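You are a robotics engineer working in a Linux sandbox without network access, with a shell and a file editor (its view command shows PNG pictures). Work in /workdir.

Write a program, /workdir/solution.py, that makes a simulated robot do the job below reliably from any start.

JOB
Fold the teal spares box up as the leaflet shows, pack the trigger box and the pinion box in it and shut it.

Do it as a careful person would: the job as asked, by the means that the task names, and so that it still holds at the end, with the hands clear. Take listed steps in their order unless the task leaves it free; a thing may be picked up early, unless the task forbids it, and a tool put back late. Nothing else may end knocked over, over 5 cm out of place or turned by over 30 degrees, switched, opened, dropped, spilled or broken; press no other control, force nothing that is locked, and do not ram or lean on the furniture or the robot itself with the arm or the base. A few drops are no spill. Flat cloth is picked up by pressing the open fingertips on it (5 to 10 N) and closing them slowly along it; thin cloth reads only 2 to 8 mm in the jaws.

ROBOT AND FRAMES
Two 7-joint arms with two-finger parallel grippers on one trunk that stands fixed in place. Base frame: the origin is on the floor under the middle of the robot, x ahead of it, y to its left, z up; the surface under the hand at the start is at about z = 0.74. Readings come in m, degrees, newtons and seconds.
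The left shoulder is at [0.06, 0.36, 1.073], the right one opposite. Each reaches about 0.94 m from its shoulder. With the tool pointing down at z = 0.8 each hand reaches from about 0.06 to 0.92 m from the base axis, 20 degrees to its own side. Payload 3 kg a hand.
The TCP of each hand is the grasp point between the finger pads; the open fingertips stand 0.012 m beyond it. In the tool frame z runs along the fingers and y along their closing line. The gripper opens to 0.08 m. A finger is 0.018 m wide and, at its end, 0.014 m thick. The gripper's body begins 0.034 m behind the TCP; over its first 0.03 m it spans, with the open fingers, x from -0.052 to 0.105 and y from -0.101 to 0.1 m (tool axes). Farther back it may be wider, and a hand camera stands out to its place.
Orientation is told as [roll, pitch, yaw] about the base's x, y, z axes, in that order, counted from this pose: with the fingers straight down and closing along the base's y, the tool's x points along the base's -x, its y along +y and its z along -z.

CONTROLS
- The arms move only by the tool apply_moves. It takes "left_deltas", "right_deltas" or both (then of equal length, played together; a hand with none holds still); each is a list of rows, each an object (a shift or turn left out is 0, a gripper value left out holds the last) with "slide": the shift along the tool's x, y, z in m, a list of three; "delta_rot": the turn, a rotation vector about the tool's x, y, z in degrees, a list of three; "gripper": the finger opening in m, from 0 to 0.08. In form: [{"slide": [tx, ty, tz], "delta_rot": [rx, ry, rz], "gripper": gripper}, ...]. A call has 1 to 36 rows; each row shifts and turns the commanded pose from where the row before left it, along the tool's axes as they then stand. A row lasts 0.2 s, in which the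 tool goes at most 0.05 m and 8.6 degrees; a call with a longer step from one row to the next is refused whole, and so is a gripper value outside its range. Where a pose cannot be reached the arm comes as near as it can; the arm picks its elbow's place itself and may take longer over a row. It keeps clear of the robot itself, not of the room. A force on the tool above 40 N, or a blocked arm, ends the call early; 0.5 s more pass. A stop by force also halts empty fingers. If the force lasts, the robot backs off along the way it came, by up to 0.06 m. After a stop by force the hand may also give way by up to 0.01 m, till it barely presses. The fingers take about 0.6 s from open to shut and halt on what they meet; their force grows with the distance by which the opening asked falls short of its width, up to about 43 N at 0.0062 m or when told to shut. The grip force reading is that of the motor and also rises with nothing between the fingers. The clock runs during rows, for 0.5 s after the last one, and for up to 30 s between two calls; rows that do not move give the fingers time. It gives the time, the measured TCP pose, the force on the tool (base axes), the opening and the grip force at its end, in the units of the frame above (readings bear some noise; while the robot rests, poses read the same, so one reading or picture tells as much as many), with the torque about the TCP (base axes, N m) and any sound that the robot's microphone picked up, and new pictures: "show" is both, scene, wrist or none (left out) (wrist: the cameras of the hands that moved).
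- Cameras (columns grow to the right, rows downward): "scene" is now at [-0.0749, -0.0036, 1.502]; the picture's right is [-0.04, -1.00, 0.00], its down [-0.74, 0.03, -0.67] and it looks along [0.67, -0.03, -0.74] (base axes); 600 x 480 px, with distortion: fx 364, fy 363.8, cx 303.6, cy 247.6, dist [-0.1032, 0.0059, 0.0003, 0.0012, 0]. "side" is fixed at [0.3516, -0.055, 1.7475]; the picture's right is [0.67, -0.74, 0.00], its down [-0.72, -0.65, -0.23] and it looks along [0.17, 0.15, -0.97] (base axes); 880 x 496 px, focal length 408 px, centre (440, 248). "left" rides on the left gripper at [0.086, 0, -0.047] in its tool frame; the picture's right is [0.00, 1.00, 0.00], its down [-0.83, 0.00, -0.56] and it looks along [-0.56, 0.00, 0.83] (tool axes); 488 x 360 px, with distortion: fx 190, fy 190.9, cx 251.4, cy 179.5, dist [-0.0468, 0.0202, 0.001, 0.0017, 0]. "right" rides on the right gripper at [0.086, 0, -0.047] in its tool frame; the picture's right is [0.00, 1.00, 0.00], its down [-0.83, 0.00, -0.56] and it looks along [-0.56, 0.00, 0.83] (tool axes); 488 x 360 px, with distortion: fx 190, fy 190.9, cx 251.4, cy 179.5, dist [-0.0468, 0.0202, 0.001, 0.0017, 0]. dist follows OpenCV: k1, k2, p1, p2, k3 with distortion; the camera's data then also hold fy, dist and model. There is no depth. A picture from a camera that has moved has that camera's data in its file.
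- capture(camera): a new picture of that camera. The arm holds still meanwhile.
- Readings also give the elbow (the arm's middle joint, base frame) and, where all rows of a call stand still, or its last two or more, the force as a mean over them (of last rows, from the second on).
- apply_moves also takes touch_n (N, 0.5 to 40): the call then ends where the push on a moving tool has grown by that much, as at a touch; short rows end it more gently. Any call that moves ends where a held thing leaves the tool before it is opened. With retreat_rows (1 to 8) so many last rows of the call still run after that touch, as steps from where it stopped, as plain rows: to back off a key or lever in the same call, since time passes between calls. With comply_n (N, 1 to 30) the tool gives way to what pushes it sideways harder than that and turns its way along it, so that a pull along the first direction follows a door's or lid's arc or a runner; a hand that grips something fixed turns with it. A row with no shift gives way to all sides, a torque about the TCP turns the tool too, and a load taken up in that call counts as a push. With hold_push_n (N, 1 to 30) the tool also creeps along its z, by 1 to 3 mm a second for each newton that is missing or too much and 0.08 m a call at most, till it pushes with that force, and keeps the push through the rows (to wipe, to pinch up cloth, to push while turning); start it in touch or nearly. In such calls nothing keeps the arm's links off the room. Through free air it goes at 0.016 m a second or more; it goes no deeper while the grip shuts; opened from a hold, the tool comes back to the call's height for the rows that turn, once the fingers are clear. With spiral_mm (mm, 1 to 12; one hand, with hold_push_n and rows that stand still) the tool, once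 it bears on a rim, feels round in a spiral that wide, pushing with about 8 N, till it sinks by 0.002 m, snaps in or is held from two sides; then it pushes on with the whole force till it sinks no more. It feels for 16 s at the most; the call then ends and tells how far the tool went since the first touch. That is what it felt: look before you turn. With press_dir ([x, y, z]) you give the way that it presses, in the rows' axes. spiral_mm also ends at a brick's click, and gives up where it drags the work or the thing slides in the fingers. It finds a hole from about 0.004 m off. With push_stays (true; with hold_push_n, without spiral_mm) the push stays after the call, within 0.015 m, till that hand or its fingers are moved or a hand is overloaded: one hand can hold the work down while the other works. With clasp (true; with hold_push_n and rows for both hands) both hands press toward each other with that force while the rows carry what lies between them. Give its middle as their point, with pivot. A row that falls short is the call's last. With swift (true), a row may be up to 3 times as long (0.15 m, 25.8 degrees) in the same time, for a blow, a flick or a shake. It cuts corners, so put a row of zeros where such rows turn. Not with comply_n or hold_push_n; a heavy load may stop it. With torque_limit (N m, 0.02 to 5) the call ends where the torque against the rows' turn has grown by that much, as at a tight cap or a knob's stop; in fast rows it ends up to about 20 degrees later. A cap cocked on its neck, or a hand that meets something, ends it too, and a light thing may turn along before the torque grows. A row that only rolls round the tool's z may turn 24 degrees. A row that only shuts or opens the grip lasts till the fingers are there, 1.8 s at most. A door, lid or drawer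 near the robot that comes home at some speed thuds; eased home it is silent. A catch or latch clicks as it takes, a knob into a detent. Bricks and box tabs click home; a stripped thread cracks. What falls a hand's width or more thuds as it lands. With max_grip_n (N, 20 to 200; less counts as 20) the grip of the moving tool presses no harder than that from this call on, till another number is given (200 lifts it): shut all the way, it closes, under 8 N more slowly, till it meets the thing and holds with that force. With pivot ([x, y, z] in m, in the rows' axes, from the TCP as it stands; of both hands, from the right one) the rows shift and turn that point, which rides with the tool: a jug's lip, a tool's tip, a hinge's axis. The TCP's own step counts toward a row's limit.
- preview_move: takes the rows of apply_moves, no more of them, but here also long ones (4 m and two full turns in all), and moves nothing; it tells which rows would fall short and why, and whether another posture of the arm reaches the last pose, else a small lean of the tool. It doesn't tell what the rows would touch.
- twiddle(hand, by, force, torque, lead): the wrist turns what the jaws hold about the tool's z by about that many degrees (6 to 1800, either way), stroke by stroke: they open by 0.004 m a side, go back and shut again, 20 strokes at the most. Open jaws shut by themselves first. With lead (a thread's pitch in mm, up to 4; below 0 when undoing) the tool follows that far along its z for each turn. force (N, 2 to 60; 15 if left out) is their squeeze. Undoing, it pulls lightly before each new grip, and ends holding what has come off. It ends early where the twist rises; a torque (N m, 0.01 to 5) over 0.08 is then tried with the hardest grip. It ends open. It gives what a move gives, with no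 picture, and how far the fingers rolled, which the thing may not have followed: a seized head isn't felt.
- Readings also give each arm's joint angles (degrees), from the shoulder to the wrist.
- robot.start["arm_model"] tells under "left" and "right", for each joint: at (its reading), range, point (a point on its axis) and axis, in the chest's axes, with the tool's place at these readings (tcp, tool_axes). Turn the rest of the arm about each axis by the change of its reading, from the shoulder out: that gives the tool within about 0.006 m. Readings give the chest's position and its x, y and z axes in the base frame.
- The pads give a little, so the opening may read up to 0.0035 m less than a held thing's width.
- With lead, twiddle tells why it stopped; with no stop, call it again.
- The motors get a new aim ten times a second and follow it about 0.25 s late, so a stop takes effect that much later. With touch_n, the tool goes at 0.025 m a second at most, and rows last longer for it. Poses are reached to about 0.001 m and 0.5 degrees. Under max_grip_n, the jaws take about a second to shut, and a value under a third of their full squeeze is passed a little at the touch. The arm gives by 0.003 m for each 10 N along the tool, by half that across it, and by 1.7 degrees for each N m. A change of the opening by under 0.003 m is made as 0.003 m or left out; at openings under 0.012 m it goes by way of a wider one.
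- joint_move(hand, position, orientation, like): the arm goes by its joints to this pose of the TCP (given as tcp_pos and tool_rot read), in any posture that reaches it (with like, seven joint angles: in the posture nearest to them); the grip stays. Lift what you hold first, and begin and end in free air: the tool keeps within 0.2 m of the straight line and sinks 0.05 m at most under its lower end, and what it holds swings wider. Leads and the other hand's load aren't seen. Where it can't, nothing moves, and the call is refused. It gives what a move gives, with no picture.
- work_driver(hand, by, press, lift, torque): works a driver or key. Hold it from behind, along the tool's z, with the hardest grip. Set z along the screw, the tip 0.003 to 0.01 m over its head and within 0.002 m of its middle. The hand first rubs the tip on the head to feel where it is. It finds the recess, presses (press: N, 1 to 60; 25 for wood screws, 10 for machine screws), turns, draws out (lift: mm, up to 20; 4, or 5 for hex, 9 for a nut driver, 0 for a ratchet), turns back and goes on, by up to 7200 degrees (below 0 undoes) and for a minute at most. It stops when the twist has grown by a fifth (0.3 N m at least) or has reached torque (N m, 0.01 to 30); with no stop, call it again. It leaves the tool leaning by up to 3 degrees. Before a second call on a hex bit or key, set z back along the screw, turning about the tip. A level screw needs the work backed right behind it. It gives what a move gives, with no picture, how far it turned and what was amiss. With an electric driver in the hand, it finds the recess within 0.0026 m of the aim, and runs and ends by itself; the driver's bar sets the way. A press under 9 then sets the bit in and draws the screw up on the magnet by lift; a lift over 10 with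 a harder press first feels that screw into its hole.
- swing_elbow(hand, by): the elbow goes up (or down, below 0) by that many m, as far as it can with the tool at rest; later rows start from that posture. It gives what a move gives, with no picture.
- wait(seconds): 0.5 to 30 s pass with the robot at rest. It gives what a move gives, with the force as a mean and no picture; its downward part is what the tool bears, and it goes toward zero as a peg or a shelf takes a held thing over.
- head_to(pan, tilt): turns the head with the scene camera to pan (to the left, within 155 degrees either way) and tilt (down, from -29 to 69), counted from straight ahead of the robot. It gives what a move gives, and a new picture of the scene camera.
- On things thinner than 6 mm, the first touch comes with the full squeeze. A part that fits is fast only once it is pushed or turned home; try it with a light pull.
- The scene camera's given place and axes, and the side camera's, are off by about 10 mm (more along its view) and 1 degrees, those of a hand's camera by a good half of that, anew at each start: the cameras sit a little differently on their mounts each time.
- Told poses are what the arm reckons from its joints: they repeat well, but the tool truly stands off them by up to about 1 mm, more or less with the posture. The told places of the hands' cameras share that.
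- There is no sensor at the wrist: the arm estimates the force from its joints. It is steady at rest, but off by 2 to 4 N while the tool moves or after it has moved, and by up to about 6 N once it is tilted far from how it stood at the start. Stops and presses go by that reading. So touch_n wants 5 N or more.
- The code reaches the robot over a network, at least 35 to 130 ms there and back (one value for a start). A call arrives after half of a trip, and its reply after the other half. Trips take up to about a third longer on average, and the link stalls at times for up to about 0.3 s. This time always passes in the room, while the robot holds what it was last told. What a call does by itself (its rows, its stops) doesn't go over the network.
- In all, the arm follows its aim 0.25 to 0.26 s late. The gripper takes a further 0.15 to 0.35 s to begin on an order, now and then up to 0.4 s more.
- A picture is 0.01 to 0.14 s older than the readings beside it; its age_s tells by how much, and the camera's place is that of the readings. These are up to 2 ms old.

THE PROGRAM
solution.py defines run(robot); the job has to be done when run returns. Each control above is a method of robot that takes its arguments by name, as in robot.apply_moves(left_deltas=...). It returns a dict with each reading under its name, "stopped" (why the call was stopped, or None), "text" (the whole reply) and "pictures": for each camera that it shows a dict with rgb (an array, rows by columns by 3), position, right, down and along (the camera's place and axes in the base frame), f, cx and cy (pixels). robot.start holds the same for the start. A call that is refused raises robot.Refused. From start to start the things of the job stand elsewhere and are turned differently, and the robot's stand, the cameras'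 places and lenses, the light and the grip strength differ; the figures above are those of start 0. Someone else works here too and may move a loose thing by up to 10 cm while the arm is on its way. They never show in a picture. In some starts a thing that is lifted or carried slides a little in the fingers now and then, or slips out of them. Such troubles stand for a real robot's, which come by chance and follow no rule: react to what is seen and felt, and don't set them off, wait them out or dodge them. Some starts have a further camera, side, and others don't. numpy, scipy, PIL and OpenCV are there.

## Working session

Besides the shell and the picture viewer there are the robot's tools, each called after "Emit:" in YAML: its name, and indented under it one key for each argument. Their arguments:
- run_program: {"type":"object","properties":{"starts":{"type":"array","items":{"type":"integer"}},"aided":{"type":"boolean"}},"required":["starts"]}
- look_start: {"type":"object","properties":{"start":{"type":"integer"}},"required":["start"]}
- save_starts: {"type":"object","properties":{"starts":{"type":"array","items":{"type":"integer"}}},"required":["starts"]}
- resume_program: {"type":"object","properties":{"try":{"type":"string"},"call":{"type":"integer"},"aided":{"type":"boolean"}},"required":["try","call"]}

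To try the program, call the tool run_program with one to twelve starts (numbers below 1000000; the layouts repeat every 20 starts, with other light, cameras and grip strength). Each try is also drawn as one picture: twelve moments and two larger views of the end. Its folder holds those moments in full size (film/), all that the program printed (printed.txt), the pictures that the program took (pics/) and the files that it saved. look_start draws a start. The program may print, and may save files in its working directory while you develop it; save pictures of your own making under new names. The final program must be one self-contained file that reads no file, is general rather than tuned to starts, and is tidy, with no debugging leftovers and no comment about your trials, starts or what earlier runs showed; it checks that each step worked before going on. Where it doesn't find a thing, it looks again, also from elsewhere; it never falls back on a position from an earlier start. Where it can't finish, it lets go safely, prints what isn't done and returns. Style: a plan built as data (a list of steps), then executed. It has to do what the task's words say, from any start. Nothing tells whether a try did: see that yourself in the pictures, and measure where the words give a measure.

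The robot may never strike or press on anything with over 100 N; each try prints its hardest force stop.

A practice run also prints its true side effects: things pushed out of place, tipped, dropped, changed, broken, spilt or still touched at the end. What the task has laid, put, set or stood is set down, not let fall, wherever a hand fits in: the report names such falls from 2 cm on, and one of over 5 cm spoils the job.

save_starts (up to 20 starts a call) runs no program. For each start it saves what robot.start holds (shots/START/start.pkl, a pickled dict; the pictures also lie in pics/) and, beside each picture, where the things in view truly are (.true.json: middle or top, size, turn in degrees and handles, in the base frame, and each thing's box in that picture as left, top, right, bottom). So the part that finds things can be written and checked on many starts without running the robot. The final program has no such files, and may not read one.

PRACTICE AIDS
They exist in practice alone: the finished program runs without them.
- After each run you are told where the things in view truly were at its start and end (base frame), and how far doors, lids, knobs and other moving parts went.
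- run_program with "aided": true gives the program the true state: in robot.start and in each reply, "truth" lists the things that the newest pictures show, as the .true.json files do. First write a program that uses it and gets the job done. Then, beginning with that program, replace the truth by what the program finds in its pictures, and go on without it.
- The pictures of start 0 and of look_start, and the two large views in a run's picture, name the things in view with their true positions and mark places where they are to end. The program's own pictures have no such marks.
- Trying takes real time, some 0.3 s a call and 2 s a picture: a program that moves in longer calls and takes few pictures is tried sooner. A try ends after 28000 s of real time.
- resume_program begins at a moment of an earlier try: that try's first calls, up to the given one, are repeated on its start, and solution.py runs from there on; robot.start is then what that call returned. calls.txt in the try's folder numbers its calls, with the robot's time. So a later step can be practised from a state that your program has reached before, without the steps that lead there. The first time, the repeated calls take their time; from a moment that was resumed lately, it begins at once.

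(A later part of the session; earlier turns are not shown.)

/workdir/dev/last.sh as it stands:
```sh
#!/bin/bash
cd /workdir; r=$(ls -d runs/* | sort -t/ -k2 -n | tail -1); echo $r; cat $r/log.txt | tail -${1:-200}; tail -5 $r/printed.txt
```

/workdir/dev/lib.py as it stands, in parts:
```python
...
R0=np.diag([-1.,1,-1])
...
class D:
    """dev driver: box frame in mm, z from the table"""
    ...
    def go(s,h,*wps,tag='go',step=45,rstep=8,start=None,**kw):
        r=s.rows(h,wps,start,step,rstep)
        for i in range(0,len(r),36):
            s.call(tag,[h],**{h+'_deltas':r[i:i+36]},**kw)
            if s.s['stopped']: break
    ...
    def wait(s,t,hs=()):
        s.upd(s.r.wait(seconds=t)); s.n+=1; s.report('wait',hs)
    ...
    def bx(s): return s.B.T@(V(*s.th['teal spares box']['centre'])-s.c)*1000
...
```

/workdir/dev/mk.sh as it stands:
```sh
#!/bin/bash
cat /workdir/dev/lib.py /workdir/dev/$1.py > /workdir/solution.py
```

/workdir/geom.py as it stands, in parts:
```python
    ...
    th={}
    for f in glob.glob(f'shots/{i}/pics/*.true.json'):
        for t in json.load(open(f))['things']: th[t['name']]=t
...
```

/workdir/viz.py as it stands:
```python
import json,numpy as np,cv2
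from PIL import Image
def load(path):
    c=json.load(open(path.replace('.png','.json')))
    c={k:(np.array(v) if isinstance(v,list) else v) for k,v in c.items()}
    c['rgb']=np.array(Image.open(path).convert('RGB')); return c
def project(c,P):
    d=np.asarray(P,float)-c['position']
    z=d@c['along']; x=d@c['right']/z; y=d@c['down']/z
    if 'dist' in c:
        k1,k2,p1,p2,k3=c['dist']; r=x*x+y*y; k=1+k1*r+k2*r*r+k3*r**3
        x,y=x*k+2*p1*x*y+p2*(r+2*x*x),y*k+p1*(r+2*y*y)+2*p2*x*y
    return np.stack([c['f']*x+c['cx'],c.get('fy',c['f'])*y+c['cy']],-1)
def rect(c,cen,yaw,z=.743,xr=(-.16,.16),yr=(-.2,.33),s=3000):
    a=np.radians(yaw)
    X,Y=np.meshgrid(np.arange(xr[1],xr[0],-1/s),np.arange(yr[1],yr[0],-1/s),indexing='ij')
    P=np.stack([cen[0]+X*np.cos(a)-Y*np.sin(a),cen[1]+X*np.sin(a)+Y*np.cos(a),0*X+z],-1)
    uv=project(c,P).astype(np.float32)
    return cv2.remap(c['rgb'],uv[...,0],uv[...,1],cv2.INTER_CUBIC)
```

```bash
cd /workdir; cat > dev/e7.py <<'E'
def run(robot):
    d=D(robot)
    R=R0
    def P(x,z): return ((d.bx()[0]+x-9,0,z),R)
    def push(a,t=0):
        w=[P(-150,25),P(-125,30)]
        for b in np.linspace(80,a,5):
            b=np.radians(b); r=36
            w.append(P(-91.5-r*np.cos(b)-1.5*np.sin(b),1.5+r*np.sin(b)-1.5*np.cos(b)))
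        d.go('right',*w,tag=f'push {a}',step=15)
        if t: d.wait(t,['right'])
        d.go('right',*w[-2:-5:-1],P(-140,30),tag='back',step=25)
    push(120);push(120);push(120);push(120,3);push(120,10);push(120,30);push(120,30);push(120);push(95,30)
    d.wait(30)
E
dev/mk.sh e7
```

```text
(no output)
```

Emit:
resume_program:
  try: "017_start4"
  call: 13
  aided: true

```text
start 4: the program ran to its end; ended at 204 s after 24 calls; force stops 0; side effects: spares box is still touched; picture: runs/018_start4/film.png
truly, at the start (base frame, m): teal spares box middle [0.438, 0.151, 0.741], turned -6.0 degrees; trigger box middle [0.652, -0.145, 0.754], turned 145.0 degrees; teal spares box inside top [0.438, 0.153, 0.743], turned -6.0 degrees; pinion box middle [0.555, -0.101, 0.756], turned 27.0 degrees; teal spares box back wall middle [0.449, 0.255, 0.741], turned to -0.0 degrees (shut 90.0, open 0.0); teal spares box lid middle [0.46, 0.353, 0.741], turned to 0.0 degrees (shut 90.0, open 0.0); teal spares box right back ear middle [0.562, 0.242, 0.741], turned to 0.0 degrees (shut 90.0, open 0.0); teal spares box right lid wing middle [0.564, 0.345, 0.741], turned to 0.0 degrees (shut 90.0, open 0.0); teal spares box left back ear middle [0.336, 0.267, 0.741], turned to 0.0 degrees (shut 90.0, open 0.0); teal spares box left lid wing middle [0.357, 0.368, 0.741], turned to 0.0 degrees (shut 90.0, open 0.0); teal spares box right side middle [0.551, 0.139, 0.741], turned to 0.0 degrees (shut 90.0, open 0.0); teal spares box lid flap middle [0.47, 0.447, 0.741], turned to 0.0 degrees (shut 90.0, open 0.0); teal spares box left side middle [0.324, 0.164, 0.741], turned to 0.0 degrees (shut 90.0, open 0.0); teal spares box front wall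 middle [0.426, 0.047, 0.741], turned to -0.0 degrees (shut 90.0, open 0.0); box leaflet middle [0.773, 0.304, 0.873], turned -70.0 degrees; teal spares box right front ear middle [0.539, 0.032, 0.741], turned to -0.0 degrees (shut 90.0, open 0.0)
truly, at the end (base frame, m): teal spares box middle [0.439, 0.15, 0.741], turned -6.0 degrees; trigger box middle [0.652, -0.145, 0.754], turned 145.0 degrees; teal spares box inside top [0.439, 0.152, 0.743], turned -6.0 degrees; pinion box middle [0.555, -0.101, 0.756], turned 27.0 degrees; teal spares box left side middle [0.341, 0.161, 0.763], turned to 70.6 degrees (shut 90.0, open 0.0); teal spares box right side middle [0.553, 0.138, 0.742], turned to 0.2 degrees (shut 90.0, open 0.0); teal spares box front wall middle [0.428, 0.046, 0.742], turned to 0.0 degrees (shut 90.0, open 0.0); teal spares box back wall middle [0.45, 0.254, 0.741], turned to 0.1 degrees (shut 90.0, open 0.0); teal spares box left front ear middle [0.329, 0.054, 0.763], turned to 0.0 degrees (shut 90.0, open 0.0); teal spares box left back ear middle [0.352, 0.264, 0.763], turned to 0.0 degrees (shut 90.0, open 0.0); teal spares box right back ear middle [0.564, 0.241, 0.742], turned to 0.2 degrees (shut 90.0, open 0.0); teal spares box right front ear middle [0.541, 0.032, 0.742], turned to 0.0 degrees (shut 90.0, open 0.0); teal spares box wall top middle [0.425, 0.021, 0.742], turned to -0.0 degrees (shut 90.0, open 0.0); teal spares box inner wall middle [0.422, -0.005, 0.742], turned to -0.0 degrees (shut 90.0, open 0.0); teal spares box lid middle [0.461, 0.352, 0.742], turned to -0.1 degrees (shut 90.0, open 0.0); teal spares box right lid wing middle [0.565, 0.344, 0.742], turned to 0.0 degrees (shut 90.0, open 0.0)
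truly, parts that move: teal spares box back wall turns from 90 (shut) to 0 (open) degrees: -0 at the start, -0 to 0.1 on the way, 0.1 at the end; teal spares box lid turns from 90 (shut) to 0 (open) degrees: 0 at the start, -0.1 to 0 on the way, -0.1 at the end; teal spares box right back ear turns from 90 (shut) to 0 (open) degrees: 0 at the start, 0 to 0.2 on the way, 0.2 at the end; teal spares box right lid wing turns from 90 (shut) to 0 (open) degrees: 0 at the start, 0 to 0 on the way, 0 at the end; teal spares box left back ear turns from 90 (shut) to 0 (open) degrees: 0 at the start, 0 to 0.1 on the way, 0 at the end; teal spares box left lid wing turns from 90 (shut) to 0 (open) degrees: 0 at the start, 0 to 0 on the way, -0 at the end; teal spares box right side turns from 90 (shut) to 0 (open) degrees: 0 at the start, 0 to 0.2 on the way, 0.2 at the end; teal spares box lid flap turns from 90 (shut) to 0 (open) degrees: 0 at the start, 0 to 0 on the way, 0 at the end
```

```bash
/workdir/dev/last.sh 40 | cut -c1-110
```

```text
runs/018_start4
[1] push 120: r (-84.9 -0.7 33.3) F(-4.7 0.8 1.4) g79.9 box [0. 0. 1.] y-6.0 t0 LS118
[2] back: r (-148.2 -0.5 29.4) F(0.3 -0.6 0.6) g79.9 box [0. 0. 1.] y-6.0 t0 LS59
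[3] push 120: r (-85.3 -0.9 33.2) F(-6.2 -1.5 2.3) g79.9 box [0. 0. 1.] y-6.0 t0 LS117
[4] back: r (-149.1 -0.5 29.6) F(0.2 -0.8 -0.3) g79.9 box [0. 0. 1.] y-6.0 t0 LS61
[5] push 120: r (-85.0 -0.1 32.9) F(-5.6 -1.7 5.0) g79.9 box [0. 0. 1.] y-6.0 t0 LS118
[6] back: r (-148.9 -0.5 29.1) F(0.2 0.0 0.7) g79.9 box [0. 0. 1.] y-6.0 t0 LS63
[7] push 120: r (-85.3 -0.6 32.8) F(-5.9 -1.2 2.1) g79.9 box [0. 0. 1.] y-6.0 t0 LS118
[8] wait: r (-85.1 -0.6 32.8) F(-5.6 -1.2 2.2) g79.9 box [0. 0. 1.] y-6.0 t0 LS118
[9] back: r (-149.0 -0.4 28.5) F(0.4 -1.3 1.5) g79.9 box [0. 0. 1.] y-6.0 t0 LS68
[10] push 120: r (-85.0 -0.4 32.4) F(-4.7 -0.6 2.2) g79.9 box [0. 0. 1.] y-6.0 t0 LS118
[11] wait: r (-84.4 -0.5 32.3) F(-4.7 -0.1 2.3) g79.9 box [0. 0. 1.] y-6.0 t0 LS120
[12] back: r (-149.5 -0.6 28.2) F(0.7 -0.8 0.1) g79.9 box [0. 0. 1.] y-6.0 t0 LS71
[13] push 120: r (-85.3 0.2 32.2) F(-5.8 -1.2 2.2) g79.9 box [0. 0. 1.] y-6.0 t0 LS118
[14] wait: r (-85.1 -0.1 32.0) F(-5.3 -1.5 2.7) g79.9 box [0. 0. 1.] y-6.0 t0 LS118
[15] back: r (-148.8 -0.4 28.2) F(-0.2 -1.0 1.3) g79.9 box [0. 0. 1.] y-6.0 t0 LS71
[16] push 120: r (-85.2 -0.2 31.5) F(-4.3 -2.3 2.0) g79.9 box [0. 0. 1.] y-6.0 t0 LS118
[17] wait: r (-84.7 -0.4 31.7) F(-4.3 -2.2 1.7) g79.9 box [0. 0. 1.] y-6.0 t0 LS119
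[18] back: r (-148.8 -0.5 28.0) F(-0.3 -0.7 2.1) g79.9 box [0. 0. 1.] y-6.0 t0 LS71
[19] push 120: r (-84.5 -0.3 31.6) F(-4.3 0.1 3.7) g79.9 box [0. 0. 1.] y-6.0 t0 LS120
[20] back: r (-148.5 -0.9 27.6) F(-0.0 -1.8 1.0) g79.9 box [0. 0. 1.] y-6.0 t0 LS71
[21] push 95: r (-99.4 -0.7 35.6) F(-4.1 -0.8 1.7) g79.9 box [0. 0. 1.] y-6.0 t0 LS93
[22] wait: r (-99.4 -0.7 35.6) F(-3.9 -0.9 1.5) g79.9 box [0. 0. 1.] y-6.0 t0 LS93
[23] back: r (-148.5 -0.9 27.5) F(-0.3 -0.8 0.3) g79.9 box [0. 0. 1.] y-6.0 t0 LS71
[24] wait: box [0. 0. 1.] y-6.0 t0 LS71
```

```bash
cd /workdir
python3 - <<'E'
from viz import *
import glob
W=Image.new('RGB',(5*360,4*260))
for i in range(20):
    th={}
    for f in glob.glob(f'shots/{i}/pics/*.true.json'):
        for t in json.load(open(f))['things']: th[t['name']]=t
    b=th['teal spares box']
    im=rect(load(f'shots/{i}/pics/000_scene.png'),b['centre'],b['yaw'],z=.741,xr=(-.26,.39),yr=(-.45,.45),s=400).copy()
    for x in (.2,.3,-.2): cv2.line(im,(0,int((.39-x)*400)),(360,int((.39-x)*400)),(255,255,0),1)
    cv2.putText(im,str(i),(3,15),0,.6,(255,0,255),2)
    W.paste(Image.fromarray(im),((i%5)*360,(i//5)*260))
W.save('pics/lay.png')
E
```

```text
(no output)
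```

View /workdir/pics/lay.png

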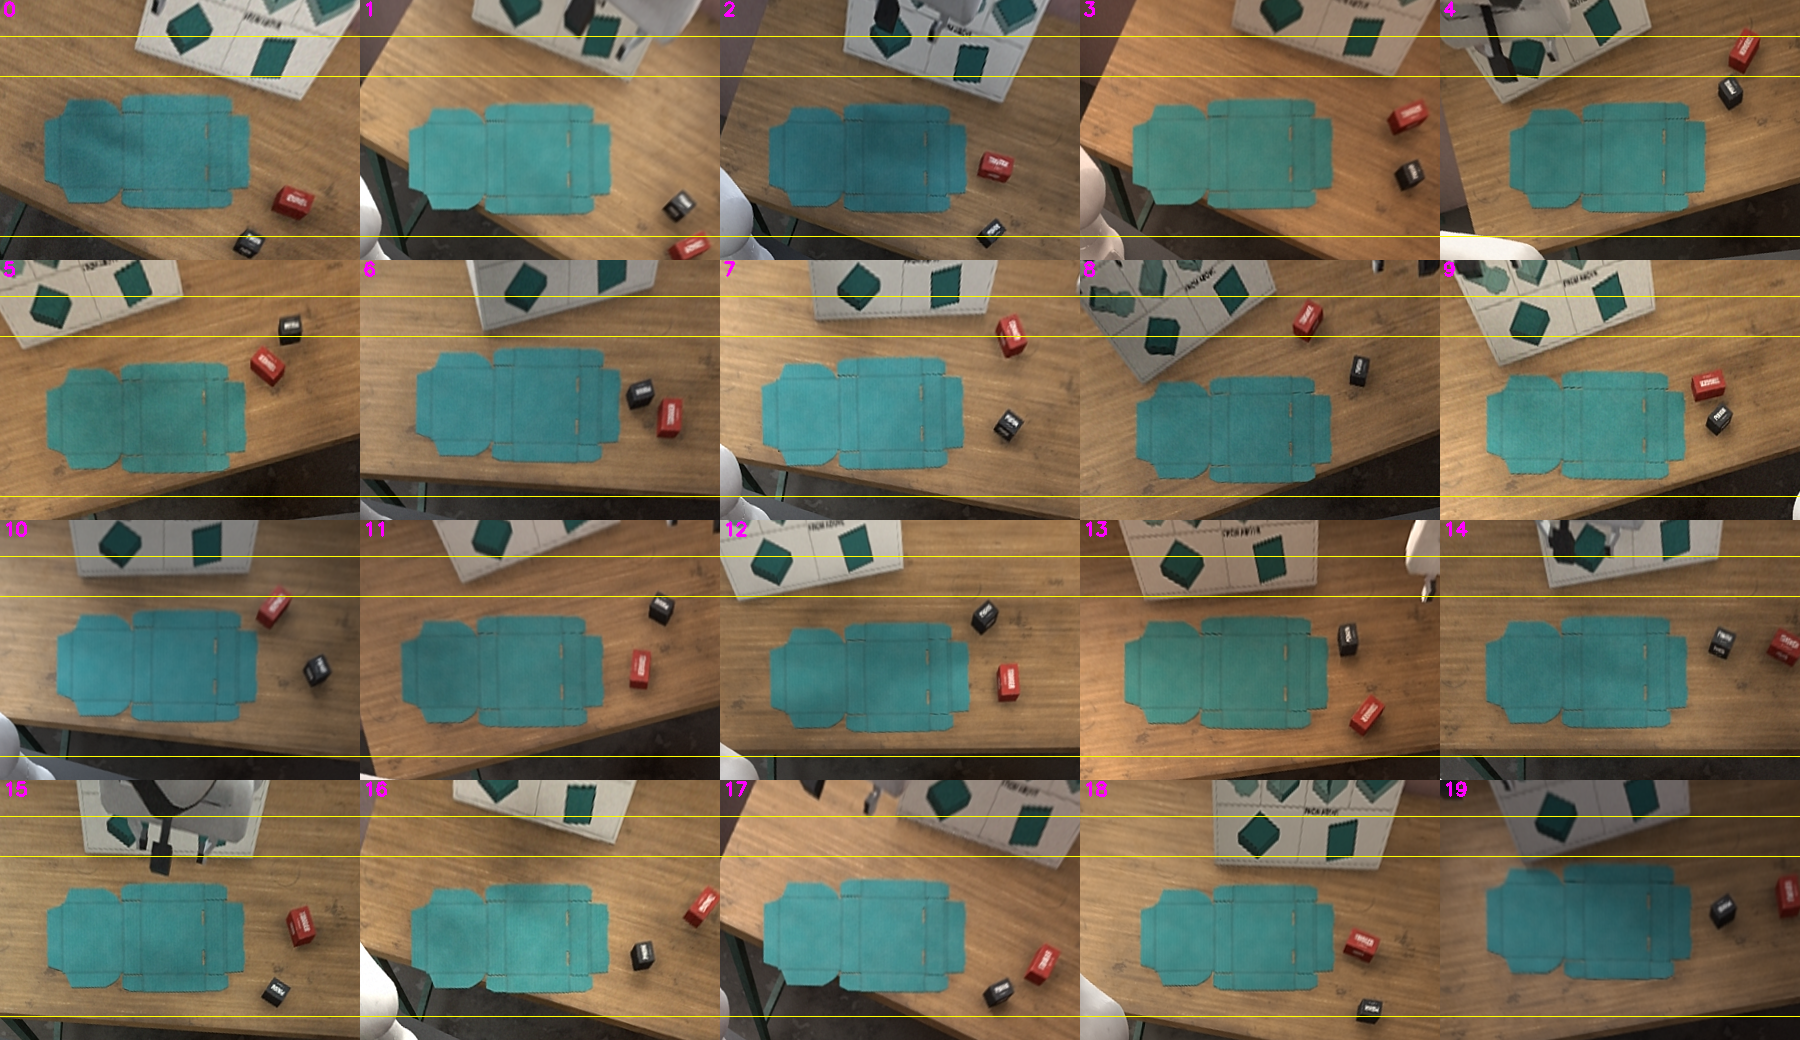

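```bash
cd /workdir && ls && cat dev/lib.py && cat dev/e5.py && cat dev/mk.sh dev/last.sh
```

```text
dev
geom.py
pics
runs
shots
solution.py
start0
truthsum.py
viz.py
import numpy as np, os
from scipy.spatial.transform import Rotation as Rot
R0=np.diag([-1.,1,-1])
def toR(rpy): return Rot.from_euler('xyz',rpy,degrees=True).as_matrix()@R0
def rx(a): return Rot.from_euler('x',a,degrees=True).as_matrix()
def ry(a): return Rot.from_euler('y',a,degrees=True).as_matrix()
def rz(a): return Rot.from_euler('z',a,degrees=True).as_matrix()
fm=lambda v: '('+' '.join(f'{x:.1f}' for x in v)+')'
V=lambda *a: np.array(a,float)
SHORT={'left side':'LS','right side':'RS','left front ear':'LFE','right front ear':'RFE','left back ear':'LBE','right back ear':'RBE','front wall':'FW','wall top':'WT','inner wall':'IW','back wall':'BW','lid':'LID','left lid wing':'LW','right lid wing':'RW','lid flap':'FL'}
class D:
    """dev driver: box frame in mm, z from the table"""
    def __init__(s,robot):
        s.r=robot; s.s=robot.start; s.f=open('log.txt','w'); s.th={}; s.n=0
        s.upd(s.s); s.frame(); s.cmd={h:s.pose(h) for h in ('left','right')}
    def log(s,*a): print(*a,file=s.f,flush=True)
    def upd(s,rep):
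        if 'left_tcp_pos' in rep: s.s=rep
        s.seen={t['name']:t for t in rep.get('truth',[])}
        s.th.update(s.seen)
    def frame(s):
        b=s.th['teal spares box']; s.c=V(b['centre'][0],b['centre'][1],.74); y=b['yaw']
        y=(y+90)%180-90
        s.B=rz(y)
        for n in ('right side','left side'):
            pass
    def ang(s):
        b=s.th['teal spares box']
        o=f"box {np.round(s.B.T@(V(*b['centre'])-s.c)*1000,0)} y{b['yaw']} t{b.get('tilt')} "
        return o+' '.join(f"{v}{s.seen['teal spares box '+k]['now']:.0f}" for k,v in SHORT.items() if 'teal spares box '+k in s.seen and abs(s.seen['teal spares box '+k]['now'])>0.4)
    def pose(s,h):
        R=s.B.T@toR(s.s[h+'_tool_rot'])
        p=s.B.T@(V(*s.s[h+'_tcp_pos'])-s.c)*1000
        return p+R[:,2]*12,R
    def force(s,h): return s.B.T@V(*s.s[h+'_wrist_force'])
    def rows(s,h,wps,start=None,step=45,rstep=8):
        p,R=start or s.cmd[h]; out=[]
        for w in wps:
            p2=V(*w[0]) if w[0] is not None else p; R2=w[1] if len(w)>1 and w[1] is not None else R; g=w[2] if len(w)>2 else None
            rv=Rot.from_matrix(R.T@R2).as_rotvec(degrees=True)
            n=int(max(np.ceil((np.linalg.norm(p2-p)+12*np.radians(np.linalg.norm(rv)))/step),np.ceil(np.linalg.norm(rv)/rstep),1))
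            dp=(p2-p)/n
            for i in range(n):
                Rn=R@Rot.from_rotvec(rv/n,degrees=True).as_matrix()
                d=dp-12*(Rn[:,2]-R[:,2])
                r={'slide':[float(v) for v in R.T@d/1000],'delta_rot':[float(v) for v in rv/n]}
                if g is not None: r['gripper']=g/1000
                out.append(r); R=Rn
            p=p2
        s.cmd[h]=(p,R)
        return out
    def call(s,tag,hs,**kw):
        s.upd(s.r.apply_moves(**kw)); s.n+=1
        if s.s['stopped'] or 'out of reach' in s.s['text'] or 'hold_push_n' in kw or 'comply_n' in kw:
            for h in hs: s.cmd[h]=s.pose(h)
        s.report(tag,hs)
    def report(s,tag,hs):
        o=f"[{s.n}] {tag}: "
        for h in (('left','right') if getattr(s,'both',0) else hs):
            p,R=s.pose(h); o+=f"{h[0]} {fm(p)} F{fm(s.force(h))} g{s.s[h+'_opening']*1000:.1f} "
        o+=s.ang()
        if s.s['stopped']: o+=' TOUCH' if 'changed by as much' in s.s['stopped'] else ' STOP '+str(s.s['stopped'])[11:400]
        extra=[l for l in s.s['text'].split('\n') if not l.startswith(('time','left_','right_','chest','head pan','left joints','right joints','truth','stops so far'))]
        if extra and not s.s['stopped']: o+=' TXT '+' | '.join(extra)[:250]
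        s.log(o)
    def go(s,h,*wps,tag='go',step=45,rstep=8,start=None,**kw):
        r=s.rows(h,wps,start,step,rstep)
        for i in range(0,len(r),36):
            s.call(tag,[h],**{h+'_deltas':r[i:i+36]},**kw)
            if s.s['stopped']: break
    def go2(s,lw,rw,tag='go2',step=45,rstep=8,**kw):
        a=s.rows('left',lw,None,step,rstep); b=s.rows('right',rw,None,step,rstep)
        n=max(len(a),len(b)); z={'slide':[0,0,0]}
        a+=[z]*(n-len(a)); b+=[z]*(n-len(b))
        for i in range(0,n,36):
            s.call(tag,['left','right'],left_deltas=a[i:i+36],right_deltas=b[i:i+36],**kw)
            if s.s['stopped']: break
    def look(s,cam='scene'):
        rep=s.r.capture(camera=cam); s.upd(rep); s.n+=1; s.log(f'[{s.n}] look',cam,s.ang()); return rep
    def wait(s,t,hs=()):
        s.upd(s.r.wait(seconds=t)); s.n+=1; s.report('wait',hs)
    def a(s,k): return s.th['teal spares box '+{v:k for k,v in SHORT.items()}[k]]['now']
    def bx(s): return s.B.T@(V(*s.th['teal spares box']['centre'])-s.c)*1000
    def dirv(s,h,v): return [float(x) for x in s.pose(h)[1].T@V(*v)]
    def hold(s,h,p,R,g=None,f=25,pd=(0,0,-1)):
        s.go(h,((p[0],p[1],p[2]+10),R,g),tag='tohold')
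        s.go(h,((p[0],p[1],p[2]-8),R),touch_n=6,step=2,tag='touch')
        s.go(h,(None,None),(None,None),(None,None),hold_push_n=f,press_dir=s.dirv(h,V(*pd)/np.linalg.norm(pd)),push_stays=True,tag='hold')
def arc(p,a0,a1,u=V(1,0,0),L=45.5,n=None):
    n=n or int(abs(a1-a0)/4+.99)
    f=lambda a: L*((1-np.cos(np.radians(a)))*u+V(0,0,np.sin(np.radians(a))))
    return [(p+f(a)-f(a0),None) for a in np.linspace(a0,a1,n+1)[1:]]
def run(robot):
    d=D(robot); d.both=1
    RL=ry(22)@rz(-180)@R0
    R=R0
    d.go2([((40,100,200),rz(-90)@R0,80),((70,0,150),RL,80)],[((-200,-60,200),R,80)],show='scene')
    d.hold('left',(40,0,6),RL,f=30,pd=(-.3,0,-1))
    d.go('right',((-151,0,6),R))
    d.go('right',((-151,0,-5),R),touch_n=5,step=1,tag='touch table')
    p,_=d.pose('right'); z=p[2]
    d.go('right',((p[0],p[1],z+1),R),((p[0]+15,p[1],z+1),R),touch_n=6,step=2,tag='touch edge')
    p,_=d.pose('right')
    q=V(p[0]+8,p[1],z+.3)
    d.go('right',((p[0]-1,p[1],z+.3),R),(q,R),(q,R),*arc(q,0,32,n=6),tag='lift')
    def P(x,z): return ((d.bx()[0]+x-9,0,z),R)
    d.go('right',P(-141,20),tag='back')
    if d.a('LS')<5: return
    def push(a):
        a0=d.a('LS'); w=[]
        if a0<60:
            zt=max(45.5*np.sin(np.radians(a0))-7,1.5); dz=45.5*np.sin(np.radians(a0))-zt
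            w=[P(-143,zt)]+[P(-91.5-45.5*np.cos(np.radians(b))+2,45.5*np.sin(np.radians(b))-dz) for b in np.linspace(a0,65,9)]
        else: w=[P(-150,35)]
        for b in np.linspace(80,a,6):
            b=np.radians(b); r=36
            w.append(P(-91.5-r*np.cos(b)-1.5*np.sin(b),1.5+r*np.sin(b)-1.5*np.cos(b)))
        d.go('right',*w,tag=f'push {a}',step=15)
        d.go('right',*w[-2:-6:-1],P(-150,36),tag='back',step=25)
    for a in (90,110,130,150,165,165,175): push(a)
    d.wait(30)
    d.look('side')
#!/bin/bash
cat /workdir/dev/lib.py /workdir/dev/$1.py > /workdir/solution.py
#!/bin/bash
cd /workdir; r=$(ls -d runs/* | sort -t/ -k2 -n | tail -1); echo $r; cat $r/log.txt | tail -${1:-200}; tail -5 $r/printed.txt
```

```bash
cd /workdir && cat viz.py && cat truthsum.py && ls shots/0 shots/0/pics && cat shots/0/pics/000_scene.true.json | head -150
```

```text
import json,numpy as np,cv2
from PIL import Image
def load(path):
    c=json.load(open(path.replace('.png','.json')))
    c={k:(np.array(v) if isinstance(v,list) else v) for k,v in c.items()}
    c['rgb']=np.array(Image.open(path).convert('RGB')); return c
def project(c,P):
    d=np.asarray(P,float)-c['position']
    z=d@c['along']; x=d@c['right']/z; y=d@c['down']/z
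    if 'dist' in c:
        k1,k2,p1,p2,k3=c['dist']; r=x*x+y*y; k=1+k1*r+k2*r*r+k3*r**3
        x,y=x*k+2*p1*x*y+p2*(r+2*x*x),y*k+p1*(r+2*y*y)+2*p2*x*y
    return np.stack([c['f']*x+c['cx'],c.get('fy',c['f'])*y+c['cy']],-1)
def rect(c,cen,yaw,z=.743,xr=(-.16,.16),yr=(-.2,.33),s=3000):
    a=np.radians(yaw)
    X,Y=np.meshgrid(np.arange(xr[1],xr[0],-1/s),np.arange(yr[1],yr[0],-1/s),indexing='ij')
    P=np.stack([cen[0]+X*np.cos(a)-Y*np.sin(a),cen[1]+X*np.sin(a)+Y*np.cos(a),0*X+z],-1)
    uv=project(c,P).astype(np.float32)
    return cv2.remap(c['rgb'],uv[...,0],uv[...,1],cv2.INTER_CUBIC)
import json,glob,pickle
for i in range(20):
    th={}
    for f in glob.glob(f'shots/{i}/pics/*.true.json'):
        for t in json.load(open(f))['things']: th[t['name']]=t
    s=pickle.load(open(f'shots/{i}/start.pkl','rb'))
    b=th['teal spares box']
    print(i,b['centre'],b['size'],b['yaw'],'| T',th['trigger box']['centre'],th['trigger box']['size'],th['trigger box']['yaw'],'| P',th['pinion box']['centre'],th['pinion box']['size'],th['pinion box']['yaw'],list(s['pictures']), s['chest position'])
    if i==0: print(sorted(th))
shots/0:
pics
start.pkl

shots/0/pics:
000_left.json
000_left.png
000_left.true.json
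000_right.json
000_right.png
000_right.true.json
000_scene.json
000_scene.png
000_scene.true.json
000_side.json
000_side.png
000_side.true.json
{"time_s": 0.0, "things": [{"name": "teal spares box", "centre": [0.639, 0.081, 0.741], "size": [0.183, 0.163, 0.003], "yaw": 34.0, "tilt": 0, "foot_top_z": [0.74, 0.743], "box": [218, 213, 303, 278]}, {"name": "trigger box", "centre": [0.681, -0.219, 0.754], "size": [0.075, 0.045, 0.028], "yaw": 104.0, "tilt": 0, "foot_top_z": [0.74, 0.768], "box": [350, 215, 380, 237]}, {"name": "teal spares box inside", "top": [0.638, 0.083, 0.743], "size": [0.156, 0.126], "yaw": 34.0}, {"name": "pinion box", "centre": [0.541, -0.186, 0.756], "size": [0.05, 0.04, 0.032], "yaw": -83.0, "tilt": 0, "foot_top_z": [0.74, 0.772], "box": [349, 253, 372, 274]}, {"name": "teal spares box lid", "centre": [0.526, 0.251, 0.741], "moves": "turns", "axis": [0.83, 0.55, 0.0], "pivot": [0.569, 0.187, 0.741], "now": 0.0, "shut_open": [90.0, 0.0], "box": [151, 244, 234, 316]}, {"name": "teal spares box back wall", "centre": [0.581, 0.168, 0.741], "moves": "turns", "axis": [0.83, 0.55, 0.0], "pivot": [0.594, 0.149, 0.741], "now": -0.0, "shut_open": [90.0, 0.0], "box": [203, 236, 251, 286]}, {"name": "teal spares box right lid wing", "centre": [0.611, 0.311, 0.741], "handles": [[0.615, 0.326, 0.741]], "moves": "turns", "axis": [0.55, -0.83, 0.0], "pivot": [0.598, 0.299, 0.741], "now": 0.0, "shut_open": [90.0, 0.0], "box": [154, 242, 201, 267]}, {"name": "teal spares box right back ear", "centre": [0.676, 0.231, 0.741], "handles": [[0.662, 0.244, 0.741]], "moves": "turns", "axis": [0.83, 0.55, 0.0], "pivot": [0.691, 0.21, 0.741], "now": 0.0, "shut_open": [90.0, 0.0], "box": [196, 227, 218, 243]}, {"name": "teal spares box lid flap", "centre": [0.474, 0.329, 0.741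], "handles": [[0.468, 0.338, 0.741]], "moves": "turns", "axis": [0.83, 0.55, 0.0], "pivot": [0.484, 0.314, 0.741], "now": 0.0, "shut_open": [90.0, 0.0], "box": [140, 270, 177, 318]}, {"name": "teal spares box left lid wing", "centre": [0.438, 0.195, 0.741], "handles": [[0.422, 0.197, 0.741]], "moves": "turns", "axis": [-0.55, 0.83, 0.0], "pivot": [0.454, 0.202, 0.741], "now": 0.0, "shut_open": [90.0, 0.0], "box": [180, 285, 233, 323]}, {"name": "teal spares box left back ear", "centre": [0.486, 0.105, 0.741], "handles": [[0.484, 0.125, 0.741]], "moves": "turns", "axis": [0.83, 0.55, 0.0], "pivot": [0.5, 0.083, 0.741], "now": 0.0, "shut_open": [90.0, 0.0], "box": [234, 278, 260, 296]}, {"name": "teal spares box right side", "centre": [0.734, 0.145, 0.741], "moves": "turns", "axis": [0.55, -0.83, 0.0], "pivot": [0.715, 0.132, 0.741], "now": 0.0, "shut_open": [90.0, 0.0], "box": [211, 205, 265, 236]}, {"name": "teal spares box left front ear", "centre": [0.603, -0.071, 0.741], "handles": [[0.623, -0.084, 0.741]], "moves": "turns", "axis": [-0.83, -0.55, 0.0], "pivot": [0.587, -0.047, 0.741], "now": -0.0, "shut_open": [90.0, 0.0], "box": [303, 242, 325, 259]}, {"name": "teal spares box left side", "centre": [0.544, 0.018, 0.741], "moves": "turns", "axis": [-0.55, 0.83, 0.0], "pivot": [0.563, 0.031, 0.741], "now": 0.0, "shut_open": [90.0, 0.0], "box": [252, 250, 311, 289]}, {"name": "teal spares box inner wall", "centre": [0.725, -0.048, 0.741], "handles": [[0.733, -0.06, 0.741]], "moves": "turns", "axis": [-0.83, -0.55, 0.0], "pivot": [0.713, -0.03, 0.741], "now": 0.0, "shut_open": [90.0, 0.0], "box": [281, 201, 328, 241]}, {"name": "teal spares box wall top", "centre": [0.711, -0.027, 0.741], "moves": "turns", "axis": [-0.83, -0.55, 0.0], "pivot": [0.709, -0.024, 0.741], "now":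 -0.0, "shut_open": [90.0, 0.0], "box": [280, 207, 316, 242]}]}
```

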